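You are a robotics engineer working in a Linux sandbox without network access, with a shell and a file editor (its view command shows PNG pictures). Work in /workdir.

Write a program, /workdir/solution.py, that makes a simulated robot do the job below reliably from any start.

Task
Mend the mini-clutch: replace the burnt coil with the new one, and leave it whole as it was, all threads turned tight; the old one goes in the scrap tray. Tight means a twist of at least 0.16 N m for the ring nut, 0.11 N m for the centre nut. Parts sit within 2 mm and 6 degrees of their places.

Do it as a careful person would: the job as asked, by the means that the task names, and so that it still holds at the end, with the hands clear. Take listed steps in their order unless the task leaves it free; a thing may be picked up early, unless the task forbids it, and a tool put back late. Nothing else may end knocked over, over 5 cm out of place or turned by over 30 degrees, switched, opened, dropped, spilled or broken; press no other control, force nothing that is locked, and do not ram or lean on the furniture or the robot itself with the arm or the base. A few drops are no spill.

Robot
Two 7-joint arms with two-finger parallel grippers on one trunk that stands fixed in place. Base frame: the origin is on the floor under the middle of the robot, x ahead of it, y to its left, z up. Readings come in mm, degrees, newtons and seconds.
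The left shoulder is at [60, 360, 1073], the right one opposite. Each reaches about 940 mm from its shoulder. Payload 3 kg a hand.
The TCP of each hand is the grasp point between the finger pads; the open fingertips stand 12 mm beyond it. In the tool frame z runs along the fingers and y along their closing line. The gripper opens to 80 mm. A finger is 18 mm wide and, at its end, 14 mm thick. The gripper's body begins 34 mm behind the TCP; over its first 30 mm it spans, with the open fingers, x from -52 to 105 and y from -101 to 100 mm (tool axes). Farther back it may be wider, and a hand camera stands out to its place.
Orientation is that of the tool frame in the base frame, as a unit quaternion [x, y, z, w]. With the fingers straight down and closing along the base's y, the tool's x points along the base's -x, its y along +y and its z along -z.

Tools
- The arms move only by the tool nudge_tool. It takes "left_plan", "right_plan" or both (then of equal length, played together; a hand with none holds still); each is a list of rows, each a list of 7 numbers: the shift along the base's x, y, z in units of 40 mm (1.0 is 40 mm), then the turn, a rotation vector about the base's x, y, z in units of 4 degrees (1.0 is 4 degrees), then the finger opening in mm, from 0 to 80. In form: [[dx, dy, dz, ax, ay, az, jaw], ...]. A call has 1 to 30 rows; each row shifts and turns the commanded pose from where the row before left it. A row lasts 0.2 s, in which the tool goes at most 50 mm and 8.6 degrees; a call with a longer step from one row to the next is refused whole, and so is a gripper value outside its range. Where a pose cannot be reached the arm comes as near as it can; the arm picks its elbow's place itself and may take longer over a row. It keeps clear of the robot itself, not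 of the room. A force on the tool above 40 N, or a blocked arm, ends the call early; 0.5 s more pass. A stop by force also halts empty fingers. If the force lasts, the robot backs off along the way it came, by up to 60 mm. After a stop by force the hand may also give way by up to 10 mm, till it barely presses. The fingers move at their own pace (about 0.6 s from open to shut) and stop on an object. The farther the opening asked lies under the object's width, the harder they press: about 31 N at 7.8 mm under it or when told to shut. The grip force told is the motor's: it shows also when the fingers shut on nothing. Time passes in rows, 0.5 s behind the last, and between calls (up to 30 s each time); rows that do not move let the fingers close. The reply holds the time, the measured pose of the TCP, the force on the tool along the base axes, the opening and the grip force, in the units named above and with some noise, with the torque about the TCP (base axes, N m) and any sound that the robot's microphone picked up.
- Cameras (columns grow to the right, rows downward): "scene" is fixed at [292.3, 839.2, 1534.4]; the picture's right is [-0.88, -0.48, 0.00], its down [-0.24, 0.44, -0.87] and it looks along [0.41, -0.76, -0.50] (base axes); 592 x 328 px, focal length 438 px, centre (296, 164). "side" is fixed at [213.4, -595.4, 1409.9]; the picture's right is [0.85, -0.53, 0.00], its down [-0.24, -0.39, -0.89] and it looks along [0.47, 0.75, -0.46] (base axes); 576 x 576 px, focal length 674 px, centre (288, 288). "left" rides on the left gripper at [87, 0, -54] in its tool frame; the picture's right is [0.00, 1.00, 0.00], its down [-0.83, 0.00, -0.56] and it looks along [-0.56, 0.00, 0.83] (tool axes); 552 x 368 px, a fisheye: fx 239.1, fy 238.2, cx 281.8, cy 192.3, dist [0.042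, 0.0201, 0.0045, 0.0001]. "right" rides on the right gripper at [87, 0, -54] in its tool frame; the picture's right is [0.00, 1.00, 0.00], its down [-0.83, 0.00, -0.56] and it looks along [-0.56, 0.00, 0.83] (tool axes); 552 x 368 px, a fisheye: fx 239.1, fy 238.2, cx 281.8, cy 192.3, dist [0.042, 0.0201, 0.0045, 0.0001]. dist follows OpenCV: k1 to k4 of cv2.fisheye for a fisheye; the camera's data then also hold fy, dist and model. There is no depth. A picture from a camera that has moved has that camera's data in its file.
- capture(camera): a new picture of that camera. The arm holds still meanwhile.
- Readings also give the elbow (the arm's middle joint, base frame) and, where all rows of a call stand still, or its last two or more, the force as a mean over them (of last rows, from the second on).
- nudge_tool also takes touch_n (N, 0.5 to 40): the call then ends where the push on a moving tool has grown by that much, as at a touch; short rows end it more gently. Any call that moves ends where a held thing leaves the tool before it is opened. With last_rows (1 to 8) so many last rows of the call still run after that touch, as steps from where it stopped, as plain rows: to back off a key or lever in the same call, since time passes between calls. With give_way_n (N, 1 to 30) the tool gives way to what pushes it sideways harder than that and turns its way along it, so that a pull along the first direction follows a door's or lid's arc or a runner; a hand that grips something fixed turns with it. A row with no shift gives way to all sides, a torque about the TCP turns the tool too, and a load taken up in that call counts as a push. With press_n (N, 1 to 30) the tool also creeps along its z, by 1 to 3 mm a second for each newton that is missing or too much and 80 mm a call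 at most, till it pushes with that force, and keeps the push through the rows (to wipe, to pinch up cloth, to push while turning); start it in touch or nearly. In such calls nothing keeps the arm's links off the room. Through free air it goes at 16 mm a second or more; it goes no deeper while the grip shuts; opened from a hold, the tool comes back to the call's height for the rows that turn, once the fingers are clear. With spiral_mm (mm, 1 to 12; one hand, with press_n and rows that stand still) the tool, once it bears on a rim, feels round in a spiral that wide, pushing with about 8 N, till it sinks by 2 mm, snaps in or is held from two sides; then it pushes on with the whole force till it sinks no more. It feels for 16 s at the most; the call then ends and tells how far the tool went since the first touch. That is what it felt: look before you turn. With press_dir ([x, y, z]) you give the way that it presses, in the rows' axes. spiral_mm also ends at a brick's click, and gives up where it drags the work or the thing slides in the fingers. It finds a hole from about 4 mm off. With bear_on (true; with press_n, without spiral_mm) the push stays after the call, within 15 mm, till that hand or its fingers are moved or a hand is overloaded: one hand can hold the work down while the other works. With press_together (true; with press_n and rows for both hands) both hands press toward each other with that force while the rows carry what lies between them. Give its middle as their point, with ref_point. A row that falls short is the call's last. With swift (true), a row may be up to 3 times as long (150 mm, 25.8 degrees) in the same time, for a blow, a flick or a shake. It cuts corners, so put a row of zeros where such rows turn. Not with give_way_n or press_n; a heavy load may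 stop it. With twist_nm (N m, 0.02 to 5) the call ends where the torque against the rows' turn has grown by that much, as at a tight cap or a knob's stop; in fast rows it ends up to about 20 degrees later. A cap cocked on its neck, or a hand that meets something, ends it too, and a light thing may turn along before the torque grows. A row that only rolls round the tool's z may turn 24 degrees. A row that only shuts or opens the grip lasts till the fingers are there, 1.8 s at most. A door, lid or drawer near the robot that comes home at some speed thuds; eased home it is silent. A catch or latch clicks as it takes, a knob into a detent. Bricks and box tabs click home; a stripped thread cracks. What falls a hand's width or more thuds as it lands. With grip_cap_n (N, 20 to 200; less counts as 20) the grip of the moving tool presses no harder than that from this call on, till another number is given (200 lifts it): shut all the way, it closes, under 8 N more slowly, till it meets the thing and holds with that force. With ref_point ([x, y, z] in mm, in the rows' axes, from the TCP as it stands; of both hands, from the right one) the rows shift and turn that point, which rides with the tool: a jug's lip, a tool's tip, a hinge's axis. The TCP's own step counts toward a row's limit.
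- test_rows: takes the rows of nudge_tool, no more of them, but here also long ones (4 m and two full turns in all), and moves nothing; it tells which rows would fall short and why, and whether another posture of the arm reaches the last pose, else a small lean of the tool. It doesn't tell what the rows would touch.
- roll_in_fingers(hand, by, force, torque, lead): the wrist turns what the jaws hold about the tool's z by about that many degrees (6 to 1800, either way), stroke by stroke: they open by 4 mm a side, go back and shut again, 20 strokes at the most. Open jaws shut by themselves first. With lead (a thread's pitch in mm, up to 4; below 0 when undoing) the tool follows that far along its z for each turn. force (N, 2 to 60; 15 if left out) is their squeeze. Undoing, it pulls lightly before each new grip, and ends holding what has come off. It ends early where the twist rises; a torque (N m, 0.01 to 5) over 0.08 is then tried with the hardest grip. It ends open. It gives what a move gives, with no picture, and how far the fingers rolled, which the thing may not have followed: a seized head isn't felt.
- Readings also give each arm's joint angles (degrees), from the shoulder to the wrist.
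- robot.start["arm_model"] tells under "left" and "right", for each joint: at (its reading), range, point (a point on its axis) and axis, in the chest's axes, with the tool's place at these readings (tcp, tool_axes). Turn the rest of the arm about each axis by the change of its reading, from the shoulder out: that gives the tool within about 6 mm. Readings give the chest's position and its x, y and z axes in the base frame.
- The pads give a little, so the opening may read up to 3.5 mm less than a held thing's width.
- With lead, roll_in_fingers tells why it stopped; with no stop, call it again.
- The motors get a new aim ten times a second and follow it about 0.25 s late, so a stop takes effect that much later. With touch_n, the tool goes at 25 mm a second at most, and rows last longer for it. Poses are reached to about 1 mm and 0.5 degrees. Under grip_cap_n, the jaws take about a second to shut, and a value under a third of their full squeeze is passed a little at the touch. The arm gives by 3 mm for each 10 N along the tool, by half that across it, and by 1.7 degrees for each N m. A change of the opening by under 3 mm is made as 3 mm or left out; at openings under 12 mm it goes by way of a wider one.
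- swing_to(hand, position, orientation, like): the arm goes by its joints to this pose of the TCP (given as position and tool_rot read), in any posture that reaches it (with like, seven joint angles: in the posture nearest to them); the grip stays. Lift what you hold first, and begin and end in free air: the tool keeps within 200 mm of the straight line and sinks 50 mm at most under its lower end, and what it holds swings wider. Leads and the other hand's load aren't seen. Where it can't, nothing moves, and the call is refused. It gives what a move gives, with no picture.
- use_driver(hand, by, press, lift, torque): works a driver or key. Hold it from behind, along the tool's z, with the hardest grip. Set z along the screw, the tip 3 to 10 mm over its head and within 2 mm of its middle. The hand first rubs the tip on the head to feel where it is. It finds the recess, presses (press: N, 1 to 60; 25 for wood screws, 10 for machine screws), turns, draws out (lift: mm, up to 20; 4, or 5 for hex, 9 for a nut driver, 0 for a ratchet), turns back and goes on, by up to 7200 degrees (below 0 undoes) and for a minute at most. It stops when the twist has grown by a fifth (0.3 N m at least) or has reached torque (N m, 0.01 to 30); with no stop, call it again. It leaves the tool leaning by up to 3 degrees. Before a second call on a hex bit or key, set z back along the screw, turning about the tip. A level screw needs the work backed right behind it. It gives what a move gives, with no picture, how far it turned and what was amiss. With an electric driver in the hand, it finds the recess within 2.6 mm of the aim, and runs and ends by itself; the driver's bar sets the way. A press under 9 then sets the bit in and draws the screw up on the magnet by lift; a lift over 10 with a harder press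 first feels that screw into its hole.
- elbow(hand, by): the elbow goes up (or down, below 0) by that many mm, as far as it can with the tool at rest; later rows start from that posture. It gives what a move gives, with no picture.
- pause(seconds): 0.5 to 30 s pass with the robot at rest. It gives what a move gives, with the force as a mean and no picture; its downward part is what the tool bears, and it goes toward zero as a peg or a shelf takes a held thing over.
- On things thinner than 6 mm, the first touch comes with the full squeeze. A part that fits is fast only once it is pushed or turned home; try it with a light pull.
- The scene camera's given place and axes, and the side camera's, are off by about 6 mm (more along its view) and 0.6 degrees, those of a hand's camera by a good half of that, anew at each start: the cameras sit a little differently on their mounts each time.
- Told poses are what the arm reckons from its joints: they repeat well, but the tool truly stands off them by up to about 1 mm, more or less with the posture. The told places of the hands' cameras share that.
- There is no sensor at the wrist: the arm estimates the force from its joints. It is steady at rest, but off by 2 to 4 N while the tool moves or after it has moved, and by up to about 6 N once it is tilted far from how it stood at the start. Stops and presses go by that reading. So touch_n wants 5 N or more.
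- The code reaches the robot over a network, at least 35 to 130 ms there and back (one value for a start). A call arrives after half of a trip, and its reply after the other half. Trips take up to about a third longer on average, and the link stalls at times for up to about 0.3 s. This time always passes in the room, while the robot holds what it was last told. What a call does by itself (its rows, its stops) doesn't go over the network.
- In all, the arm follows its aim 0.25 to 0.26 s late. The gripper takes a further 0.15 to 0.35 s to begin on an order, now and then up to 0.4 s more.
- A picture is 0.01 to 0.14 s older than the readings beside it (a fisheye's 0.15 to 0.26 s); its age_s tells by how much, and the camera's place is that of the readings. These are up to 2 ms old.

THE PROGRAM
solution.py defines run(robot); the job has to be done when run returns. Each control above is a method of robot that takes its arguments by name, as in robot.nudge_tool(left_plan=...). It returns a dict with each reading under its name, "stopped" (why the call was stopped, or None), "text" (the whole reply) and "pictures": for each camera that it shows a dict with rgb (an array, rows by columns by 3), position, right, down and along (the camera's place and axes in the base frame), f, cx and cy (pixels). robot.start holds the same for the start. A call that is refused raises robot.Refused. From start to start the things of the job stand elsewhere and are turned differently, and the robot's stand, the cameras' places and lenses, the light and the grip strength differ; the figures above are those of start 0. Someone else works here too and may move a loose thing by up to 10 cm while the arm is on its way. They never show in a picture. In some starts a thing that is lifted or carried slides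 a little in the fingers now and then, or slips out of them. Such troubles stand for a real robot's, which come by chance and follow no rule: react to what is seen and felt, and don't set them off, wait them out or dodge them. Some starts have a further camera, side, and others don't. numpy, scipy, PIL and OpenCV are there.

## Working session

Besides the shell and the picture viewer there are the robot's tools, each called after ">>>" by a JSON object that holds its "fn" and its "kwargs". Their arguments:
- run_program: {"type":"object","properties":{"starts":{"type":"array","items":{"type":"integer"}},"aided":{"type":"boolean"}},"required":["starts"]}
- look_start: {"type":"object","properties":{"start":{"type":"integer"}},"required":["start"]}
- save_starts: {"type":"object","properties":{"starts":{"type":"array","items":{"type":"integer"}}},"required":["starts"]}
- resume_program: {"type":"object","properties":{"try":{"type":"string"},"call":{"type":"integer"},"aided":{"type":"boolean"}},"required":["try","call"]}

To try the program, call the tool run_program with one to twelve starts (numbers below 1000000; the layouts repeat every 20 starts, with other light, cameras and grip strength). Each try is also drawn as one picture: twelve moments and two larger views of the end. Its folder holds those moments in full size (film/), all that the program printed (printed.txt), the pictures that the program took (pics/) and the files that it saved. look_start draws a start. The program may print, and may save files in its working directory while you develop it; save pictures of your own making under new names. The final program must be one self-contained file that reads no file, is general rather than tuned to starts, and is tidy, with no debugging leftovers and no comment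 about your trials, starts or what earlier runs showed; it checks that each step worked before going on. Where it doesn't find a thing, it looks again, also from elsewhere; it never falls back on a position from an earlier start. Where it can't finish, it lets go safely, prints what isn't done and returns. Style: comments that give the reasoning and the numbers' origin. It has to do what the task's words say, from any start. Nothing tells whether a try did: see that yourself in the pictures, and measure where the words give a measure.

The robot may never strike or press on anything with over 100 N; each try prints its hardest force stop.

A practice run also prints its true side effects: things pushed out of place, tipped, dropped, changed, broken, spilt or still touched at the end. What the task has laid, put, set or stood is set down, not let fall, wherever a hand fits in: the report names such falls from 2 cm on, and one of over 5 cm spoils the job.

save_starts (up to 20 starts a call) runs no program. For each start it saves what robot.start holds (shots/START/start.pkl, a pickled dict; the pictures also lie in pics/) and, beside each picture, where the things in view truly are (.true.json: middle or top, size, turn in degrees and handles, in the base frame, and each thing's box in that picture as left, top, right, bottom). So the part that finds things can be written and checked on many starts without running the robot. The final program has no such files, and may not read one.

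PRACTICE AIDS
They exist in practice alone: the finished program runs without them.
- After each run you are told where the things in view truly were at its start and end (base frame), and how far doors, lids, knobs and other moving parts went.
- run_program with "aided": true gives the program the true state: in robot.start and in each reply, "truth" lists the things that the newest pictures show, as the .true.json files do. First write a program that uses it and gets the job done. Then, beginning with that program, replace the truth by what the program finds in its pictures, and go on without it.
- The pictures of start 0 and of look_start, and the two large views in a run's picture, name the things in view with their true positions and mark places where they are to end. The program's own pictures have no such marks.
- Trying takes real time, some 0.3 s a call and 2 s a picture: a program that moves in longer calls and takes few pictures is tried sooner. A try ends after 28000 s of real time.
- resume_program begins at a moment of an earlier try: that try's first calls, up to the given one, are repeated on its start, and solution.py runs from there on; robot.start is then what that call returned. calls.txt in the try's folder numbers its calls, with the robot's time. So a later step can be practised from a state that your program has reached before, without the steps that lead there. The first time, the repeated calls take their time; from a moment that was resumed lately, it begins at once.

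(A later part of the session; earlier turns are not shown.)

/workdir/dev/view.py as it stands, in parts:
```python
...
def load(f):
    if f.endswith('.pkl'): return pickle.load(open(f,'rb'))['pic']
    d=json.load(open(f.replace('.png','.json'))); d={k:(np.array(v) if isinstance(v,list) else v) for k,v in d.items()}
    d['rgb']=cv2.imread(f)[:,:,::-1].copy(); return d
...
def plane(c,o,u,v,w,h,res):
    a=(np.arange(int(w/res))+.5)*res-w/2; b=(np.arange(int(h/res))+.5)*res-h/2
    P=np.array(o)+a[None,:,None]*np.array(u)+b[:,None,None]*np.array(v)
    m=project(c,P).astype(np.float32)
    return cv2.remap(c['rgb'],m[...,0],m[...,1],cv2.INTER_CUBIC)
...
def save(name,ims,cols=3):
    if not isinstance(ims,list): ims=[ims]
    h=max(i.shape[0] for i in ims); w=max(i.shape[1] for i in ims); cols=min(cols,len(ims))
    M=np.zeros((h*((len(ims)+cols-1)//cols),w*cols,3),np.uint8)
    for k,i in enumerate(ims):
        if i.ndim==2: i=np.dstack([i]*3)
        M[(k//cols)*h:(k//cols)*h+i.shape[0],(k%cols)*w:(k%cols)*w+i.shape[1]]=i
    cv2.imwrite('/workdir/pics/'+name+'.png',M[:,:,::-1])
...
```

```bash
cd /workdir && cut -c1-230 runs/024_start3/printed.txt | sed "s/'size': \[[^]]*\], //" | head -230
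```

```text
   HUB 1026.3 [0.1 0.3 0.8]
   CENTRE 80 [ 720.1   90.5 1042.1] [-1.   0.   0.9] 23.8
   CENTRE -10 [ 719.9   89.9 1041.2] [-0.5  0.2 -0.3] 23.8
   GRASP dust cap [-0.2 -0.1  0.3] 24.2 [-0.9 -0.7  1.2]
   INHAND seated_dust cap dust cap tool xyz [-0.2  0.1  6.1] base [ 0.2  0.1 -6.1] tilt 0 yaw -89.0 w 24.2
  ! 55 t=74.0 nudge l n=8 d=[ 0.  0. 16.] jaw=0  p=[720.3, 89.8, 1058.3] ypr=[ 0.1  0.  -0.1] F=[-1.7, -0.1, -0.4] T=-0.07 w=24.2 g=31.4 q7=23.9  ['heard: pop']
   POP True [ 720.3   89.8 1058.3]
   INHAND off_dust cap dust cap tool xyz [0.4 0.  6.1] base [-0.4  0.  -6.1] tilt 0 yaw -89.0 w 24.2
   INHAND hover_dust cap dust cap tool xyz [-0.2 -0.1  5.7] base [ 0.2 -0.1 -5.7] tilt 0 yaw -89.0 w 24.2
   SET dust cap [ 0.2 -0.2  0.5] [-0.6 -0.7  0.3]
   PARKED {'name': 'dust cap', 'centre': [550.0, 290.0, 849.0], 'yaw': -89.0, 'tilt': 0, 'foot_top_z': [840.0, 858.0]}
   GRASP centre nut [ 0.4 -0.3  1. ] 13.8 [-0.4 -1.2  1. ]
   INHAND seated_centre nut centre nut tool xyz [ 0.4  0.2 11.3] base [ -0.4   0.3 -11.3] tilt 0 yaw -90.0 w 13.8
   UNDO 0 z0-z 1.0 gain 0.9 F [-1.  -0.9 -6.5] w 12.4 12.0 xy [ 0.  -0.3]
   UNDO 1 z0-z 1.1 gain 1.0 F [-0.7 -0.1 -7.8] w 12.2 12.0 xy [ 0.1 -0.5]
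   UNDO 2 z0-z 1.5 gain 0.9 F [-0.5 -1.8 -7.8] w 12.0 12.0 xy [ 0.2 -0.1]
   UNDO 3 z0-z 2.1 gain 1.1 F [-2.4  0.6 -6.7] w 12.0 12.0 xy [ 0.1 -0.3]
   UNDO 4 z0-z 2.8 gain 1.2 F [-1.8  0.2 -8. ] w 12.0 12.0 xy [ 0.  -0.3]
   UNDO 5 z0-z 2.7 gain 1.0 F [-1.5 -0.6 -7.3] w 12.0 12.0 xy [0. 0.]
   UNDO 6 z0-z 3.0 gain 1.0 F [-2.3 -0.2 -8.5] w 12.0 12.0 xy [ 0.1 -0.2]
   UNDO 7 z0-z 3.7 gain 4.8 F [-1.   0.1  0.7] w 12.0 12.0 xy [0.2 0.2]
   INHAND off_centre nut centre nut tool xyz [-0.2 -0.  13.5] base [  0.    0.2 -13.5] tilt 0 yaw 145.0 w 12.0
   INHAND hover_centre nut centre nut tool xyz [-0.5 -0.5 13.8] base [  0.5  -0.4 -13.8] tilt 0 yaw 60.0 w 12.0
   SET centre nut [-0.1  0.2  3.7] [-1.2 -0.7  1. ]
   PARKED {'name': 'centre nut', 'centre': [605.0, 315.0, 845.0], 'yaw': 61.0, 'tilt': 0, 'foot_top_z': [840.0, 849.0]}
   GRASP clutch plate [0.1 0.  0.4] 57.8 [-0.4 -1.1  0.8]
   INHAND seated_clutch plate clutch plate tool xyz [ 0.1  0.  11.7] base [ -0.1   0.  -11.7] tilt 0 yaw -90.0 w 57.8
   INHAND off_clutch plate clutch plate tool xyz [ 0.1  0.4 11.3] base [ -0.1   0.4 -11.3] tilt 0 yaw -90.0 w 57.8
   INHAND hover_clutch plate clutch plate tool xyz [-0.2  0.1 11.3] base [  0.2   0.1 -11.3] tilt 0 yaw -90.0 w 57.8
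   SET clutch plate [ 1.1 -0.3  0.3] [-1.2 -0.7 -3.2]
   PARKED {'name': 'clutch plate', 'centre': [611.0, 405.0, 853.0], 'yaw': -90.0, 'tilt': 0, 'foot_top_z': [840.0, 866.0]}
   GRASP gap shim [-0.1  0.4  0.7] 34.0 [-0.9 -0.4 -0.3]
   INHAND seated_gap shim gap shim tool xyz [-0.1 -0.4 10.3] base [  0.1  -0.4 -10.3] tilt 0 yaw -90.0 w 34.0
   INHAND off_gap shim gap shim tool xyz [0.2 0.5 9.6] base [-0.2  0.5 -9.6] tilt 0 yaw -90.0 w 34.0
   INHAND hover_gap shim gap shim tool xyz [0.2 0.  9.5] base [-0.2  0.  -9.5] tilt 0 yaw -90.0 w 34.0
   INHAND low_gap shim gap shim tool xyz [-0.3  0.3 10.3] base [  0.3   0.3 -10.3] tilt 0 yaw -90.0 w 34.0
   SET gap shim [ 0.2 -0.6  0.4] [-1.7  0.7  0.6]
   PARKED {'name': 'gap shim', 'centre': [594.0, 156.0, 857.0], 'yaw': -90.0, 'tilt': 0, 'foot_top_z': [856.0, 857.0]}
   GRASP ring nut [-0.1  0.  -0.8] 41.2 [ 0.2 -0.5  0.7]
   INHAND seated_ring nut ring nut tool xyz [-0.1  0.   8.5] base [ 0.1  0.  -8.5] tilt 0 yaw -90.0 w 41.2
   UNDO 0 z0-z -0.2 gain 1.0 F [-0.2 -0.4 -7.7] w 41.2 41.2 xy [0.  0.2]
   UNDO 1 z0-z -0.0 gain 1.7 F [-0.7  0.5 -6.3] w 41.2 41.2 xy [0.  0.4]
   UNDO 2 z0-z 0.2 gain 1.4 F [-1.2  0.  -7.6] w 41.2 41.2 xy [0.1 0.3]
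   UNDO 3 z0-z 0.8 gain 0.9 F [-1.7  0.2 -6.6] w 41.2 41.2 xy [0.1 0.5]
   UNDO 4 z0-z 0.5 gain 1.3 F [-1.4  0.6 -6.6] w 41.2 41.2 xy [0.1 0.7]
   UNDO 5 z0-z 1.2 gain 1.2 F [-0.6  0.1 -6.2] w 40.8 40.8 xy [-0.1  0.4]
   UNDO 6 z0-z 1.2 gain 1.4 F [-1.5 -0.3 -6.8] w 40.8 40.8 xy [0.  0.1]
   UNDO 7 z0-z 1.5 gain 4.5 F [-1.6  0.  -0.7] w 40.8 40.8 xy [-0.3  0.5]
   INHAND off_ring nut ring nut tool xyz [ 0.  -0.5 11. ] base [  0.5  -0.1 -11. ] tilt 0 yaw 151.0 w 40.8
   INHAND hover_ring nut ring nut tool xyz [ 0.  -0.3 10.4] base [  0.   -0.3 -10.4] tilt 0 yaw 66.0 w 40.8
   SET ring nut [ 0.7 -0.7  1.4] [-1.4  0.3  0.4]
   PARKED {'name': 'ring nut', 'centre': [679.0, 315.0, 845.0], 'yaw': 66.0, 'tilt': 0, 'foot_top_z': [840.0, 849.0]}
   GRASP six-rib pulley [ 0.3  0.2 -0.3] 50.8 [-2.   0.2  1.8]
   INHAND seated_six-rib pulley six-rib pulley tool xyz [ 0.2 -0.1 21. ] base [ -0.3  -0.2 -21. ] tilt 0 yaw -90.0 w 50.8
   INHAND off_six-rib pulley six-rib pulley tool xyz [ 0.5 -0.3 21.8] base [ -0.6  -0.4 -21.8] tilt 0 yaw -90.0 w 50.8
   INHAND hover_six-rib pulley six-rib pulley tool xyz [ 0.  -0.3 21.5] base [ -0.1  -0.4 -21.5] tilt 0 yaw -90.0 w 50.8
   SET six-rib pulley [0.  0.2 0. ] [-1.8  0.8 -5.4]
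   PARKED {'name': 'six-rib pulley', 'centre': [730.0, 395.0, 856.0], 'yaw': -90.0, 'tilt': 0, 'foot_top_z': [840.0, 873.0]}
   GRASP burnt coil [-0.4 -0.3  0.3] 72.8 [ 0.4 -0.2 -2.3]
   INHAND seated_old burnt coil tool xyz [ 1.2 -0.1 11.1] base [ 5.9  3.5 -8.8] tilt 0 yaw -90.0 w 72.8
   INHAND off_old burnt coil tool xyz [ 1.3  0.6 11. ] base [ 6.3  2.9 -8.7] tilt 0 yaw -90.0 w 72.8
   INHAND hover_burnt coil burnt coil tool xyz [ 1.   0.5 11.1] base [ 6.5  1.8 -8.9] tilt 0 yaw -100.0 w 72.8
   SET burnt coil [ 0.9 -0.4  0.9] [ 0.2 -0.6 -4.3]
   PARKED {'name': 'burnt coil', 'centre': [620.0, -131.0, 856.0], 'yaw': -100.0, 'tilt': 0, 'foot_top_z': [844.0, 868.0]}
   FOUND new coil [781.81532511 -60.65348302 852.        ] moved 0.0 -81.0 0 TCP [ 781.4  -59.8 1009.9]
   CHOICE (np.float64(17.11185870912694), 230)
   FOUND new coil [781.81532511 -60.65348302 852.        ] moved 0.0 -81.0 0 TCP [781.5 -59.8 906.3]
   GRASP new coil [-0.3  0.2 -0.3] 72.4 [ 0.5  0.5 -0.6]
   INHAND gripped_new coil new coil tool xyz [ 1.3  0.4 10.1] base [ 4.4  4.6 -7.9] tilt 0 yaw -81.0 w 72.4
   INHAND lifted_new coil new coil tool xyz [1.1 0.2 9.5] base [ 4.   4.4 -7.5] tilt 0 yaw -81.0 w 72.4
   INHAND above_new coil new coil tool xyz [ 1.9  0.5 10.2] base [ 5.6  4.2 -7.7] tilt 0 yaw -90.0 w 72.4
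   FIT new coil z-goal -0.3 xy [0.5 0.5] [ 3.2 -2.4  1.3]
   INHAND fitted_new coil new coil tool xyz [1.2 0.5 9.9] base [ 5.1  3.7 -7.7] tilt 0 yaw -90.0 w 72.4
   IN {'name': 'new coil', 'centre': [705.0, 90.0, 982.0], 'yaw': -90.0, 'tilt': 0, 'foot_top_z': [970.0, 994.0]}
   FOUND six-rib pulley [730. 395. 856.] moved 0.0 -90.0 0 TCP [ 730.1  394.8 1009.8]
   CHOICE (15.0, 0)
   FOUND six-rib pulley [730. 395. 856.] moved 0.0 -90.0 0 TCP [729.6 394.6 914.8]
   GRASP six-rib pulley [-0.1  0.3 -0.1] 50.8 [-0.6 -2.   0.9]
   INHAND gripped_six-rib pulley six-rib pulley tool xyz [-0.1 -0.4 20.9] base [  0.1  -0.3 -20.9] tilt 0 yaw -90.0 w 50.8
   INHAND lifted_six-rib pulley six-rib pulley tool xyz [-0.7 -0.3 21.4] base [  0.6  -0.1 -21.4] tilt 0 yaw -90.0 w 50.8
   INHAND above_six-rib pulley six-rib pulley tool xyz [ 0.3 -0.3 21.1] base [ -0.4  -0.1 -21.1] tilt 0 yaw -90.0 w 50.8
   FIT six-rib pulley z-goal 0.1 xy [ 0.1 -0.1] [-0.5 -0.1 -3.7]
   INHAND fitted_six-rib pulley six-rib pulley tool xyz [ 0.5 -0.  21. ] base [ -0.5   0.  -21. ] tilt 0 yaw -90.0 w 50.8
   IN {'name': 'six-rib pulley', 'centre': [720.0, 90.0, 992.0], 'yaw': -90.0, 'tilt': 0, 'foot_top_z': [975.0, 1008.0]}
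   FOUND ring nut [679. 315. 845.] moved 1.0 66.0 0 TCP [ 679.4  314.7 1009.8]
   CHOICE (15.0, 0)
   FOUND ring nut [679. 315. 845.] moved 0.0 66.0 0 TCP [679.1 314.6 891.4]
   GRASP ring nut [ 0.3  0.7 -0.8] 41.0 [-0.7  0.5  0.5]
   INHAND gripped_ring nut ring nut tool xyz [0.3 0.3 8.2] base [-0.3  0.3 -8.2] tilt 0 yaw 66.0 w 41.0
   INHAND lifted_ring nut ring nut tool xyz [0.2 0.2 8.2] base [-0.2  0.2 -8.2] tilt 0 yaw 66.0 w 41.0
   INHAND above_ring nut ring nut tool xyz [-0.3  0.   8.3] base [ 0.   0.3 -8.3] tilt 0 yaw 151.0 w 41.0
   FIT ring nut z-goal 0.2 xy [0.  0.1] [-1.3 -0.2  1.6]
   INHAND fitted_ring nut ring nut tool xyz [-0.2  0.   8.8] base [ 0.   0.2 -8.8] tilt 0 yaw 151.0 w 41.0
   SCREW 0 z0-z -1.0 gain -1.4 F [-1.2  0.1  4.5] T 0.0 w 41.0 []
   SCREW 1 z0-z -0.6 gain -1.5 F [-0.5  1.4  0.1] T 0.0 w 41.0 []
   SCREW 2 z0-z -1.2 gain -0.9 F [-1.3  0.5  0.7] T -0.06 w 41.0 []
   SCREW 3 z0-z -0.6 gain -1.3 F [-0.8 -0.2  3.4] T 0.05 w 41.0 []
   SCREW 4 z0-z -1.6 gain -1.2 F [-1.  -0.1  0.2] T -0.06 w 41.0 []
   SCREW 5 z0-z -1.5 gain -1.0 F [-0.5  0.3  2.7] T 0.09 w 41.0 []
   SCREW 6 z0-z -1.9 gain -1.6 F [-1.  -0.4 -0.7] T -0.11 w 41.2 []
   TWIST [-0.11, -0.1, -0.1] {'name': 'ring nut', 'centre': [720.0, 90.0, 1013.0], 'yaw': -149.0, 'tilt': 0, 'foot_top_z': [1009.0, 1018.0]}
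   SCREW 7 z0-z -2.1 gain -1.0 F [-2.   0.3  2.7] T 0.11 w 41.2 []
   TWIST [0.07, 0.05, 0.03] {'name': 'ring nut', 'centre': [720.0, 90.0, 1013.0], 'yaw': 150.0, 'tilt': 0, 'foot_top_z': [1008.0, 1018.0]}
   SCREW 8 z0-z -2.3 gain -3.1 F [-0.3  0.1  1.1] T -0.01 w 50.2 []
   TWIST [0.0, 0.0, 0.0] {'name': 'ring nut', 'centre': [720.0, 90.0, 1013.0], 'yaw': 150.0, 'tilt': 0, 'foot_top_z': [1008.0, 1017.0]}
   SCREW 9 z0-z -3.3 gain -2.3 F [-1.7 -0.1  0.6] T -0.03 w 50.4 []
   TWIST [-0.02, -0.03, -0.02] {'name': 'ring nut', 'centre': [720.0, 90.0, 1013.0], 'yaw': 150.0, 'tilt': 0, 'foot_top_z': [1008.0, 1017.0]}
   SCREW 10 z0-z -2.9 gain -2.2 F [-1.1 -1.4  0. ] T -0.07 w 50.4 []
   TWIST [-0.06, -0.06, -0.06] {'name': 'ring nut', 'centre': [720.0, 90.0, 1013.0], 'yaw': 150.0, 'tilt': 0, 'foot_top_z': [1008.0, 1017.0]}
   SCREW 11 z0-z -2.5 gain -1.6 F [ 1.3 -1.   2.1] T -0.03 w 50.4 []
   TWIST [-0.05, -0.04, -0.08] {'name': 'ring nut', 'centre': [720.0, 90.0, 1013.0], 'yaw': 150.0, 'tilt': 0, 'foot_top_z': [1008.0, 1017.0]}
   IN {'name': 'ring nut', 'centre': [720.0, 90.0, 1013.0], 'yaw': 150.0, 'tilt': 0, 'foot_top_z': [1008.0, 1017.0]}
   FOUND gap shim [594. 156. 857.] moved 1.1 -90.0 0 TCP [ 595.5  154.2 1006.3]
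   CHOICE (14.7, -15)
   FOUND gap shim [594. 156. 857.] moved 0.0 -90.0 0 TCP [595.4 155.6 897.3]
   GRASP gap shim [ 0.2 -0.3  0.1] 33.6 [ 0.6 -0.7  0.7]
   INHAND gripped_gap shim gap shim tool xyz [0.2 0.2 9.4] base [-0.2  0.3 -9.4] tilt 0 yaw -90.0 w 33.6
   INHAND lifted_gap shim gap shim tool xyz [-0.2  0.5  9.7] base [ 0.3  0.5 -9.7] tilt 0 yaw -90.0 w 33.6
   INHAND above_gap shim gap shim tool xyz [0.2 0.4 9.1] base [ 0.   0.5 -9.1] tilt 0 yaw -91.0 w 33.6
   FIT gap shim z-goal 0.2 xy [0.3 0.3] [-2.  -0.6  4.7]
   INHAND fitted_gap shim gap shim tool xyz [0.4 0.2 9.6] base [-0.3  0.2 -9.6] tilt 0 yaw -91.0 w 33.6
   IN {'name': 'gap shim', 'centre': [720.0, 90.0, 1021.0], 'yaw': -91.0, 'tilt': 0, 'foot_top_z': [1020.0, 1022.0]}
   FOUND clutch plate [611. 405. 853.] moved 1.0 -90.0 0 TCP [ 609.7  404.5 1010.6]
   CHOICE (15.0, 0)
   FOUND clutch plate [611. 405. 853.] moved 0.0 -90.0 0 TCP [611.1 404.  908.4]
   GRASP clutch plate [-0.1 -0.2  0.2] 57.8 [-1.8 -0.2  3.9]
   INHAND gripped_clutch plate clutch plate tool xyz [-0.2  0.2 11.2] base [  0.1   0.2 -11.2] tilt 0 yaw -90.0 w 57.8
   INHAND lifted_clutch plate clutch plate tool xyz [ 0.   0.5 11.8] base [ -0.1   0.4 -11.8] tilt 0 yaw -90.0 w 57.8
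   INHAND above_clutch plate clutch plate tool xyz [-0.2  0.1 11.1] base [  0.2   0.1 -11.1] tilt 0 yaw -90.0 w 57.8
   FIT clutch plate z-goal 0.0 xy [ 0.1 -0.1] [-2.9  1.1  5.2]
   INHAND fitted_clutch plate clutch plate tool xyz [-0.1  0.2 11.4] base [  0.1   0.2 -11.4] tilt 0 yaw -90.0 w 57.8
   IN {'name': 'clutch plate', 'centre': [720.0, 90.0, 1013.0], 'yaw': -90.0, 'tilt': 0, 'foot_top_z': [1000.0, 1026.0]}
   FOUND centre nut [605. 315. 845.] moved 0.0 61.0 0 TCP [ 604.4  314.2 1010.3]
   CHOICE (15.0, 0)
   FOUND centre nut [605. 315. 845.] moved 0.0 61.0 0 TCP [604.6 314.5 892.7]
   GRASP centre nut [0.4 0.3 0.4] 12.2 [-0.9 -0.6  0.5]
   INHAND gripped_centre nut centre nut tool xyz [ 0.3 -0.3 10.4] base [ -0.4  -0.3 -10.4] tilt 0 yaw 60.0 w 12.2
   INHAND lifted_centre nut centre nut tool xyz [ 0.4  0.  10.5] base [ -0.4   0.  -10.5] tilt 0 yaw 60.0 w 12.2
   INHAND above_centre nut centre nut tool xyz [ 0.1  0.1 10.3] base [ -0.1  -0.1 -10.3] tilt 0 yaw 145.0 w 12.2
   FIT centre nut z-goal -0.1 xy [-0.3  0.1] [-1.2  0.   0.6]
   INHAND fitted_centre nut centre nut tool xyz [ 0.2 -0.2 10.5] base [  0.2  -0.2 -10.5] tilt 0 yaw 146.0 w 12.0
   SCREW 0 z0-z 0.2 gain -1.0 F [-1.5  1.5  5.5] T 0.04 w 12.0 []
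   SCREW 1 z0-z -0.3 gain -1.1 F [-2.   0.2  2.6] T 0.08 w 12.4 []
   SCREW 2 z0-z -1.0 gain -1.1 F [-5.5  1.1  0.8] T 0.06 w 12.4 []
   SCREW 3 z0-z -1.0 gain -1.2 F [-0.6  0.   2.9] T 0.0 w 12.4 []
   SCREW 4 z0-z -1.6 gain -1.0 F [-4.5  1.5  2.6] T 0.0 w 12.4 []
   SCREW 5 z0-z -2.7 gain -0.7 F [-1.2  0.2  0.2] T 0.07 w 15.6 []
   SCREW 6 z0-z -2.7 gain -0.1 F [-1.   0.2  0.7] T 0.13 w 15.6 [(15.6, 0.13)]
   TWIST [0.12, 0.12, 0.14] {'name': 'centre nut', 'centre': [720.0, 90.0, 1032.0], 'yaw': 124.0, 'tilt': 0, 'foot_top_z': [1028.0, 1037.0]}
   CAM [(15.6, 0.07), (15.6, -0.02), (15.6, -0.02), (15.6, 0.12), (15.6, 0.09), (15.6, -0.04), (15.6, 0.07), (15.6, 0.01), (15.6, 0.02), (15.6, 0.13), (15.6, -0.04), (15.6, 0.05), (15.6, 0.0), (15.6, 0.03)]
{'name': 'centre nut', 'centre': [720.0, 90.0, 1032.0], 'yaw': 54.0, 'tilt': 0, 'foot_top_z': [1027.0, 1037.0]} {'name': 'clutch plate', 'centre': [720.0, 90.0, 1013.0], 'size': [88.0, 88.0, 26.0], 'yaw
   IN {'name': 'centre nut', 'centre': [720.0, 90.0, 1032.0], 'yaw': 54.0, 'tilt': 0, 'foot_top_z': [1027.0, 1037.0]}
   FOUND dust cap [550. 290. 849.] moved 0.0 -89.0 0 TCP [ 550.8  290.1 1007.4]
   CHOICE (15.0, 0)
   FOUND dust cap [550. 290. 849.] moved 0.0 -89.0 0 TCP [550.8 290.  897.5]
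   GRASP dust cap [-0.1 -0.7 -0.5] 24.2 [0.1 0.  1.4]
   INHAND gripped_dust cap dust cap tool xyz [-0.1  0.7  5. ] base [ 0.1  0.7 -5. ] tilt 0 yaw -89.0 w 24.2
   INHAND lifted_dust cap dust cap tool xyz [0.  0.2 5. ] base [ 0.   0.2 -5. ] tilt 0 yaw -89.0 w 24.2
   INHAND above_dust cap dust cap tool xyz [-0.2  0.   4.3] base [ 0.2  0.  -4.3] tilt 0 yaw -89.0 w 24.2
   FIT dust cap z-goal 0.2 xy [ 0.2 -0.1] [-0.7  0.2  1.7]
   INHAND fitted_dust cap dust cap tool xyz [0.  0.1 4.1] base [ 0.   0.1 -4.1] tilt 0 yaw -89.0 w 24.2
   PUSH -0.1999999999998181 [-2.   1.2  8.6] False
   PUSH -0.1999999999998181 [-2.7  1.7 11.8] False
   PUSH -0.2999999999999545 [-3.7  2.3 15. ] False
   PUSH -0.3999999999998636 [-1.7  1.4 18.2] False
   IN {'name': 'dust cap', 'centre': [720.0, 90.0, 1037.0], 'yaw': -89.0, 'tilt': 0, 'foot_top_z': [1028.0, 1047.0]}
```

View /workdir/runs/024_start3/film.png

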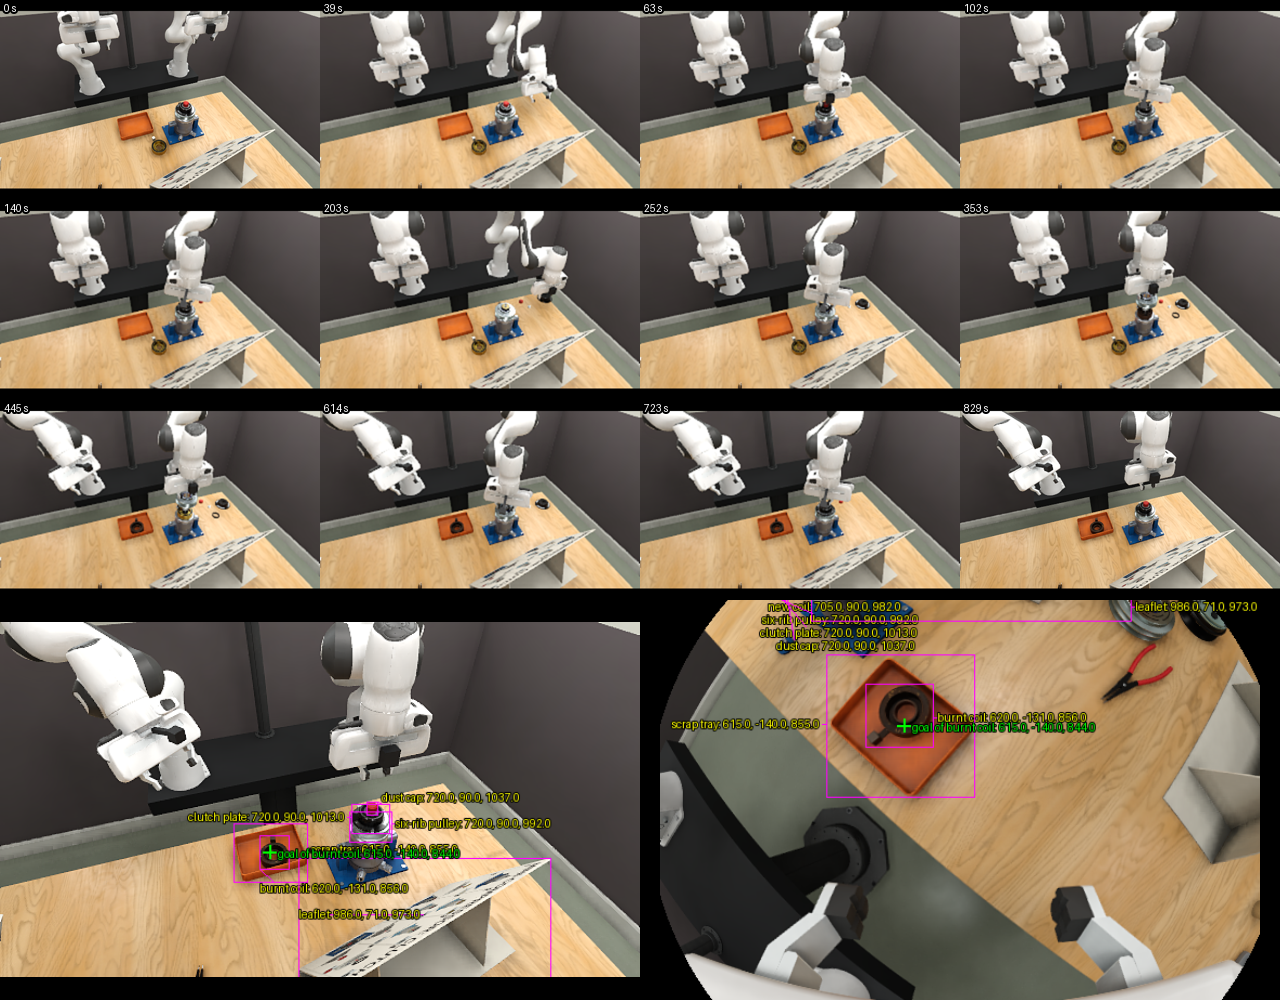

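```bash
cd /workdir && sed -n 62,100p runs/024_start3/log.txt | cut -c1-210; cat > /tmp/l.py <<'E'
import json,glob
for s in range(20):
    th={}
    for f in glob.glob(f'shots/{s}/pics/*.true.json'):
        for t in json.load(open(f))['things']: th[t['name']]=t
    C=th['dust cap']['centre']; l=th.get('leaflet')
    print(s,C[1],l and (l['centre'],l['centre'][1]-C[1],l['yaw']), [k for k in th if k not in ('dust cap','leaflet','new coil','six-rib pulley','clutch plate','burnt coil','scrap','scrap tray')])
E
python3 /tmp/l.py
```

```text
62 t=83.5 nudge l n=5 d=[ 0.   0.  -6.5] jaw=0 {'touch_n': 5} p=[550.2, 289.8, 855.0] ypr=[ 0.1  0.1 -0.1] F=[-0.6, -0.7, 0.3] T=0.0 w=24.2 g=31.8 q7=8.1 stopped in row 4 (left hand): the force on the tool chan
63 t=85.5 nudge l n=5 d=[ 0.   0.  45.3] jaw=38  p=[549.4, 290.0, 900.4] ypr=[ 0.1 -0.1  0.3] F=[-1.5, -0.2, 1.4] T=0.05 w=38.2 g=0.0 q7=8.9  
64 capture left parked_dust cap
65 t=89.8 nudge l n=16 d=[ 169.8 -199.8  180. ] jaw=26  p=[719.0, 89.5, 1080.0] ypr=[0.2 0.1 0.5] F=[-0.5, -0.2, 0.6] T=0.05 w=26.2 g=0.1 q7=24.5  
66 capture left on_centre nut
67 t=91.2 nudge l n=4 d=[  0.    0.  -23.7] jaw=26  p=[719.2, 89.7, 1056.5] ypr=[0.2 0.1 0.5] F=[-1.7, -0.2, 0.7] T=-0.07 w=26.2 g=0.0 q7=24.6  
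68 t=92.2 nudge l n=2 d=[ 0.8  0.3 -1.4] jaw=26  p=[720.6, 90.3, 1055.4] ypr=[0.2 0.1 0.5] F=[-1.2, 0.4, 0.8] T=-0.03 w=26.2 g=0.0 q7=24.5  
69 t=93.2 nudge l n=2 d=[-0.6 -0.3 -1.8] jaw=26  p=[719.2, 89.8, 1053.5] ypr=[0.2 0.1 0.5] F=[-1.4, -0.1, 0.2] T=0.03 w=26.2 g=0.2 q7=24.6  
70 t=94.1 nudge l n=2 d=[0.8 0.2 0.1] jaw=26  p=[720.1, 89.6, 1053.5] ypr=[0.2 0.1 0.5] F=[-1.7, 0.2, 0.5] T=-0.03 w=26.2 g=0.0 q7=24.6  
71 t=95.7 nudge l n=5 d=[  0.    0.  -12.2] jaw=26 {'touch_n': 7} p=[720.4, 90.0, 1040.8] ypr=[0.2 0.1 0.5] F=[-1.0, -0.5, 1.0] T=-0.14 w=26.2 g=0.1 q7=24.6  
72 t=96.5 nudge l n=1 d=[-0.4  0.   0.5] jaw=26  p=[720.4, 89.9, 1042.3] ypr=[0.2 0.1 0.5] F=[-0.6, -0.9, 0.8] T=-0.05 w=26.2 g=0.1 q7=24.6  
73 t=97.6 nudge l n=1 d=[0. 0. 0.] jaw=0 {'grip_cap_n': 30} p=[720.4, 89.7, 1042.3] ypr=[ 0.2 -0.   0.5] F=[-0.4, -1.2, 1.0] T=-0.05 w=13.8 g=31.8 q7=24.6  
74 capture left seated_centre nut
75 t=101.3 nudge l n=13 d=[0. 0. 0.] jaw=24  p=[720.4, 89.8, 1042.3] ypr=[145.   -0.    0.4] F=[-0.7, 0.0, -0.6] T=0.01 w=23.8 g=0.1 q7=-180.9  
76 t=102.4 nudge l n=1 d=[0. 0. 0.] jaw=0 {'grip_cap_n': 200} p=[720.2, 89.7, 1042.3] ypr=[145.2  -0.    0.3] F=[-0.7, 0.2, -0.5] T=0.11 w=12.4 g=31.9 q7=-180.6  
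77 t=106.6 nudge l n=18 d=[0. 0. 4.] jaw=0  p=[720.0, 89.7, 1043.2] ypr=[85.2 -0.1  0.3] F=[-1.0, -0.9, -6.5] T=-0.15 w=12.0 g=32.4 q7=105.4  
78 t=111.0 nudge l n=17 d=[ 0.  0. -3.] jaw=24  p=[720.1, 89.4, 1043.3] ypr=[144.8   0.1   0.2] F=[-0.9, 0.6, -0.4] T=0.02 w=23.2 g=0.1 q7=-181.3  
79 t=112.1 nudge l n=1 d=[0. 0. 0.] jaw=0 {'grip_cap_n': 30} p=[720.3, 89.7, 1043.4] ypr=[144.8   0.1   0.1] F=[-0.2, 1.5, -0.1] T=0.05 w=12.2 g=32.3 q7=-181.3  
80 t=116.3 nudge l n=18 d=[0. 0. 4.] jaw=0  p=[720.1, 89.5, 1044.4] ypr=[84.9 -0.1  0.3] F=[-0.7, -0.1, -7.8] T=-0.02 w=12.0 g=31.8 q7=105.0  
81 t=120.6 nudge l n=17 d=[ 0.  0. -3.] jaw=24  p=[720.2, 90.1, 1044.8] ypr=[144.8  -0.    0.4] F=[-1.1, -0.5, 0.4] T=0.1 w=23.2 g=0.0 q7=-181.6  
82 t=121.8 nudge l n=1 d=[0. 0. 0.] jaw=0 {'grip_cap_n': 30} p=[720.0, 89.9, 1044.9] ypr=[144.8  -0.    0.4] F=[-1.3, -0.8, 0.7] T=0.12 w=12.0 g=31.7 q7=-181.6  
83 t=125.9 nudge l n=18 d=[0. 0. 4.] jaw=0  p=[720.2, 89.9, 1045.8] ypr=[84.9 -0.1  0.5] F=[-0.5, -1.8, -7.8] T=-0.1 w=12.0 g=32.3 q7=104.8  
84 t=130.1 nudge l n=17 d=[ 0.  0. -3.] jaw=24  p=[720.0, 89.7, 1046.5] ypr=[144.7   0.    0.5] F=[-0.8, -0.7, 1.1] T=0.01 w=23.2 g=0.1 q7=-182.0  
85 t=131.3 nudge l n=1 d=[0. 0. 0.] jaw=0 {'grip_cap_n': 30} p=[720.2, 89.9, 1046.5] ypr=[144.8   0.    0.5] F=[-1.5, 0.4, 0.5] T=-0.06 w=12.0 g=31.8 q7=-181.3  
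86 t=135.4 nudge l n=18 d=[0. 0. 4.] jaw=0  p=[720.1, 89.7, 1047.6] ypr=[85.2 -0.1  0.5] F=[-2.4, 0.6, -6.7] T=0.0 w=12.0 g=32.3 q7=105.3  
87 t=139.6 nudge l n=17 d=[ 0.  0. -3.] jaw=24  p=[720.3, 90.0, 1048.4] ypr=[144.8  -0.1   0.3] F=[-0.9, 0.2, 0.5] T=0.0 w=23.2 g=0.1 q7=-181.6  
88 t=140.8 nudge l n=1 d=[0. 0. 0.] jaw=0 {'grip_cap_n': 30} p=[720.3, 89.9, 1048.3] ypr=[144.9  -0.1   0.3] F=[-0.7, 0.0, 0.4] T=-0.01 w=12.0 g=32.5 q7=-181.5  
89 t=144.9 nudge l n=18 d=[0. 0. 4.] jaw=0  p=[720.0, 89.7, 1049.5] ypr=[85.1 -0.2  0.2] F=[-1.8, 0.2, -8.0] T=0.0 w=12.0 g=31.9 q7=105.1  
90 t=149.2 nudge l n=17 d=[ 0.  0. -3.] jaw=24  p=[720.2, 90.3, 1049.2] ypr=[144.8   0.1   0.4] F=[-0.9, 0.0, 0.9] T=0.03 w=23.2 g=0.1 q7=-181.8  
91 t=150.4 nudge l n=1 d=[0. 0. 0.] jaw=0 {'grip_cap_n': 30} p=[720.0, 90.0, 1049.2] ypr=[145.    0.1   0.4] F=[-0.9, -0.2, 1.0] T=0.01 w=12.0 g=31.8 q7=-181.7  
92 t=154.5 nudge l n=18 d=[0. 0. 4.] jaw=0  p=[720.0, 90.0, 1050.2] ypr=[85.1  0.   0.3] F=[-1.5, -0.6, -7.3] T=-0.13 w=12.0 g=32.0 q7=104.8  
93 t=159.0 nudge l n=17 d=[ 0.  0. -3.] jaw=24  p=[720.1, 90.0, 1050.6] ypr=[145.    0.1   0.1] F=[-1.4, 0.2, 0.0] T=0.02 w=23.2 g=0.0 q7=-181.7  
94 t=160.2 nudge l n=1 d=[0. 0. 0.] jaw=0 {'grip_cap_n': 30} p=[720.1, 89.9, 1050.6] ypr=[144.8   0.1   0.1] F=[-1.4, 0.1, 0.1] T=0.05 w=12.0 g=31.5 q7=-181.9  
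95 t=164.3 nudge l n=18 d=[0. 0. 4.] jaw=0  p=[720.1, 89.8, 1051.6] ypr=[84.8 -0.1  0.3] F=[-2.3, -0.2, -8.5] T=0.03 w=12.0 g=32.4 q7=104.8  
96 t=168.7 nudge l n=17 d=[ 0.  0. -3.] jaw=24  p=[720.3, 89.7, 1052.4] ypr=[144.4  -0.    0.3] F=[-1.0, 0.6, 1.0] T=-0.07 w=23.2 g=0.2 q7=-181.8  
97 t=169.9 nudge l n=1 d=[0. 0. 0.] jaw=0 {'grip_cap_n': 30} p=[720.2, 89.8, 1052.3] ypr=[145.   -0.    0.4] F=[-0.7, -0.1, 0.3] T=0.01 w=12.0 g=32.2 q7=-181.2  
98 t=174.0 nudge l n=18 d=[0. 0. 4.] jaw=0  p=[720.2, 90.2, 1057.1] ypr=[84.7  0.   0.2] F=[-1.0, 0.1, 0.7] T=0.04 w=12.0 g=31.6 q7=105.0  
99 t=175.2 nudge l n=3 d=[ 0.   0.  14.7] jaw=0  p=[720.0, 89.8, 1071.5] ypr=[84.7  0.   0.2] F=[-1.1, -1.5, -0.1] T=-0.05 w=12.0 g=32.0 q7=105.0  
100 capture left off_centre nut
0 140.0 None []
1 90.0 None []
2 90.0 ([961.0, 188.0, 973.0], 98.0, -90.0) []
3 90.0 None []
4 90.0 None []
5 90.0 None []
6 90.0 None []
7 140.0 None []
8 190.0 None []
9 90.0 None []
10 90.0 None []
11 40.0 None []
12 90.0 None []
13 90.0 None []
14 90.0 None []
15 40.0 None []
16 90.0 None []
17 90.0 None []
18 190.0 None []
19 90.0 None []
```

```bash
cd /workdir && cat > /tmp/r.py <<'E'
import sys; sys.path.insert(0,'/workdir/dev')
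from view import *
import glob
ims=[]
for s in range(20):
    th={}
    for f in glob.glob(f'shots/{s}/pics/*.true.json'):
        for t in json.load(open(f))['things']: th[t['name']]=t
    C=th['dust cap']['centre']
    o=[750,C[1]-80,840]
    a=plane(load(f'shots/{s}/pics/000_left.png'),o,[0,-1,0],[-1,0,0],1000,560,2.5)
    b=plane(load(f'shots/{s}/pics/000_right.png'),o,[0,-1,0],[-1,0,0],1000,560,2.5)
    a[:,230:]=b[:,230:]
    for x in (850,): cv2.line(a,(0,int((750+280-x)/2.5)),(400,int((750+280-x)/2.5)),(0,255,0),1)
    cv2.putText(a,str(s),(5,215),0,0.6,(255,255,0),2)
    ims.append(a)
save('a',ims,4)
E
python3 /tmp/r.py
```

```text
(no output)
```

View /workdir/pics/a.png

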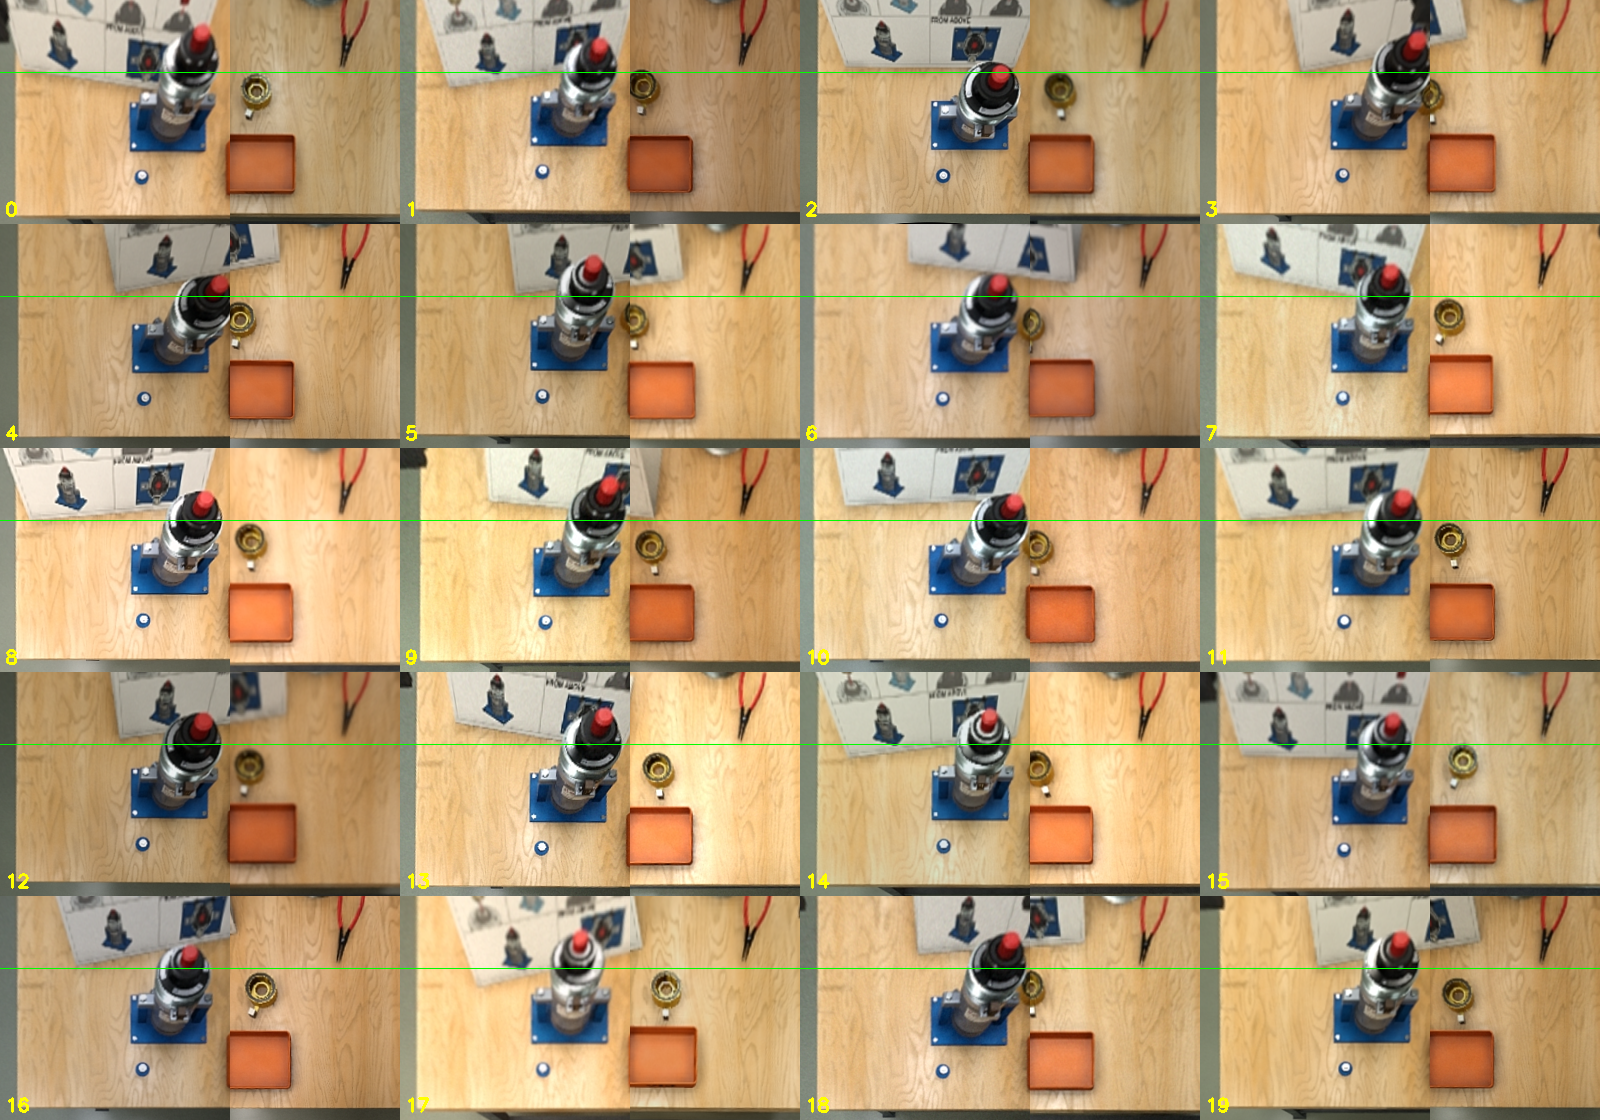

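```bash
cd /workdir && cat > src/b_view.py <<'E'


class View:
    """A picture of a hand camera. mount is that camera's error: shift (mm) and turn (degrees), own axes."""

    def __init__(self, picture, mount):
        self.rgb = picture["rgb"]
        self.focal = np.array([picture["f"], picture.get("fy", picture["f"])], float)
        self.middle = np.array([picture["cx"], picture["cy"]], float)
        self.bend = [*picture["dist"][::-1], 1.0]
        self.told_eye = np.array(picture["position"], float)
        self.told_axes = np.array([picture["right"], picture["down"], picture["along"]], float).T
        self.remount(mount)

    def remount(self, mount):
        self.eye = self.told_eye + self.told_axes @ mount[:3]
        self.axes = self.told_axes @ Rotation.from_rotvec(mount[3:6], degrees=True).as_matrix()

    def project(self, points):
        local = (points - self.eye) @ self.axes
        off = np.hypot(local[..., :1], local[..., 1:2]) + 1e-9
        angle = np.arctan2(off, local[..., 2:])
        return self.middle + self.focal * local[..., :2] / off * angle * np.polyval(self.bend, angle ** 2)

    def ray(self, pixels):
        flat = (pixels - self.middle) / self.focal
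        angle = bent = np.linalg.norm(flat, axis=-1, keepdims=True) + 1e-9
        for _ in range(12):
            angle = bent / np.polyval(self.bend, angle ** 2)
        return np.concatenate([flat / bent * np.sin(angle), np.cos(angle)], -1) @ self.axes.T

    def on_plane(self, pixels, z):
        ray = self.ray(pixels)
        return self.eye + ray * (z - self.eye[2]) / ray[..., 2:]

    def sample(self, image, points):
        """The image's values where these points appear; 0 outside the picture."""
        pixels = self.project(points).astype(np.float32)
        flat = pixels.reshape(-1, pixels.shape[-2], 2)
        values = cv2.remap(image, flat, None, cv2.INTER_LINEAR)
        return values.reshape(pixels.shape[:-1] + image.shape[2:])


def grid(middle, half, step, z):
    """Points of a level square, indexed [along x, along y]."""
    line = np.arange(-half, half + step / 2, step)
    x, y = np.meshgrid(middle[0] + line, middle[1] + line, indexing="ij")
    return np.stack([x, y, np.full_like(x, z)], -1)
E
cat > /tmp/cal.py <<'E'
import sys,glob,pickle,time; sys.path.insert(0,'/workdir/dev')
exec(open('/workdir/src/a_motion.py').read()); exec(open('/workdir/src/b_view.py').read())
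from view import save
np.set_printoptions(suppress=True,precision=2,linewidth=200)
run=sys.argv[1]
ims=[]
for side in ('left','right'):
    fs=sorted(glob.glob(f'{run}/c*_cal?_{side}.pkl')); ds=[pickle.load(open(f,'rb')) for f in fs]
    spot=np.array(ds[1][side+'_position'][:2])
    for d in ds:
        v=View(d['pic'],np.zeros(6)); ims.append(v.sample(v.rgb,grid(spot,130,1.0,840)))
save('a',ims,6)
E
python3 /tmp/cal.py runs/024_start3
```

```text
Traceback (most recent call last):
  File "/tmp/cal.py", line 9, in <module>
    spot=np.array(ds[1][side+'_position'][:2])
                  ~~~~~^^^^^^^^^^^^^^^^^^
KeyError: 'left_position'
```

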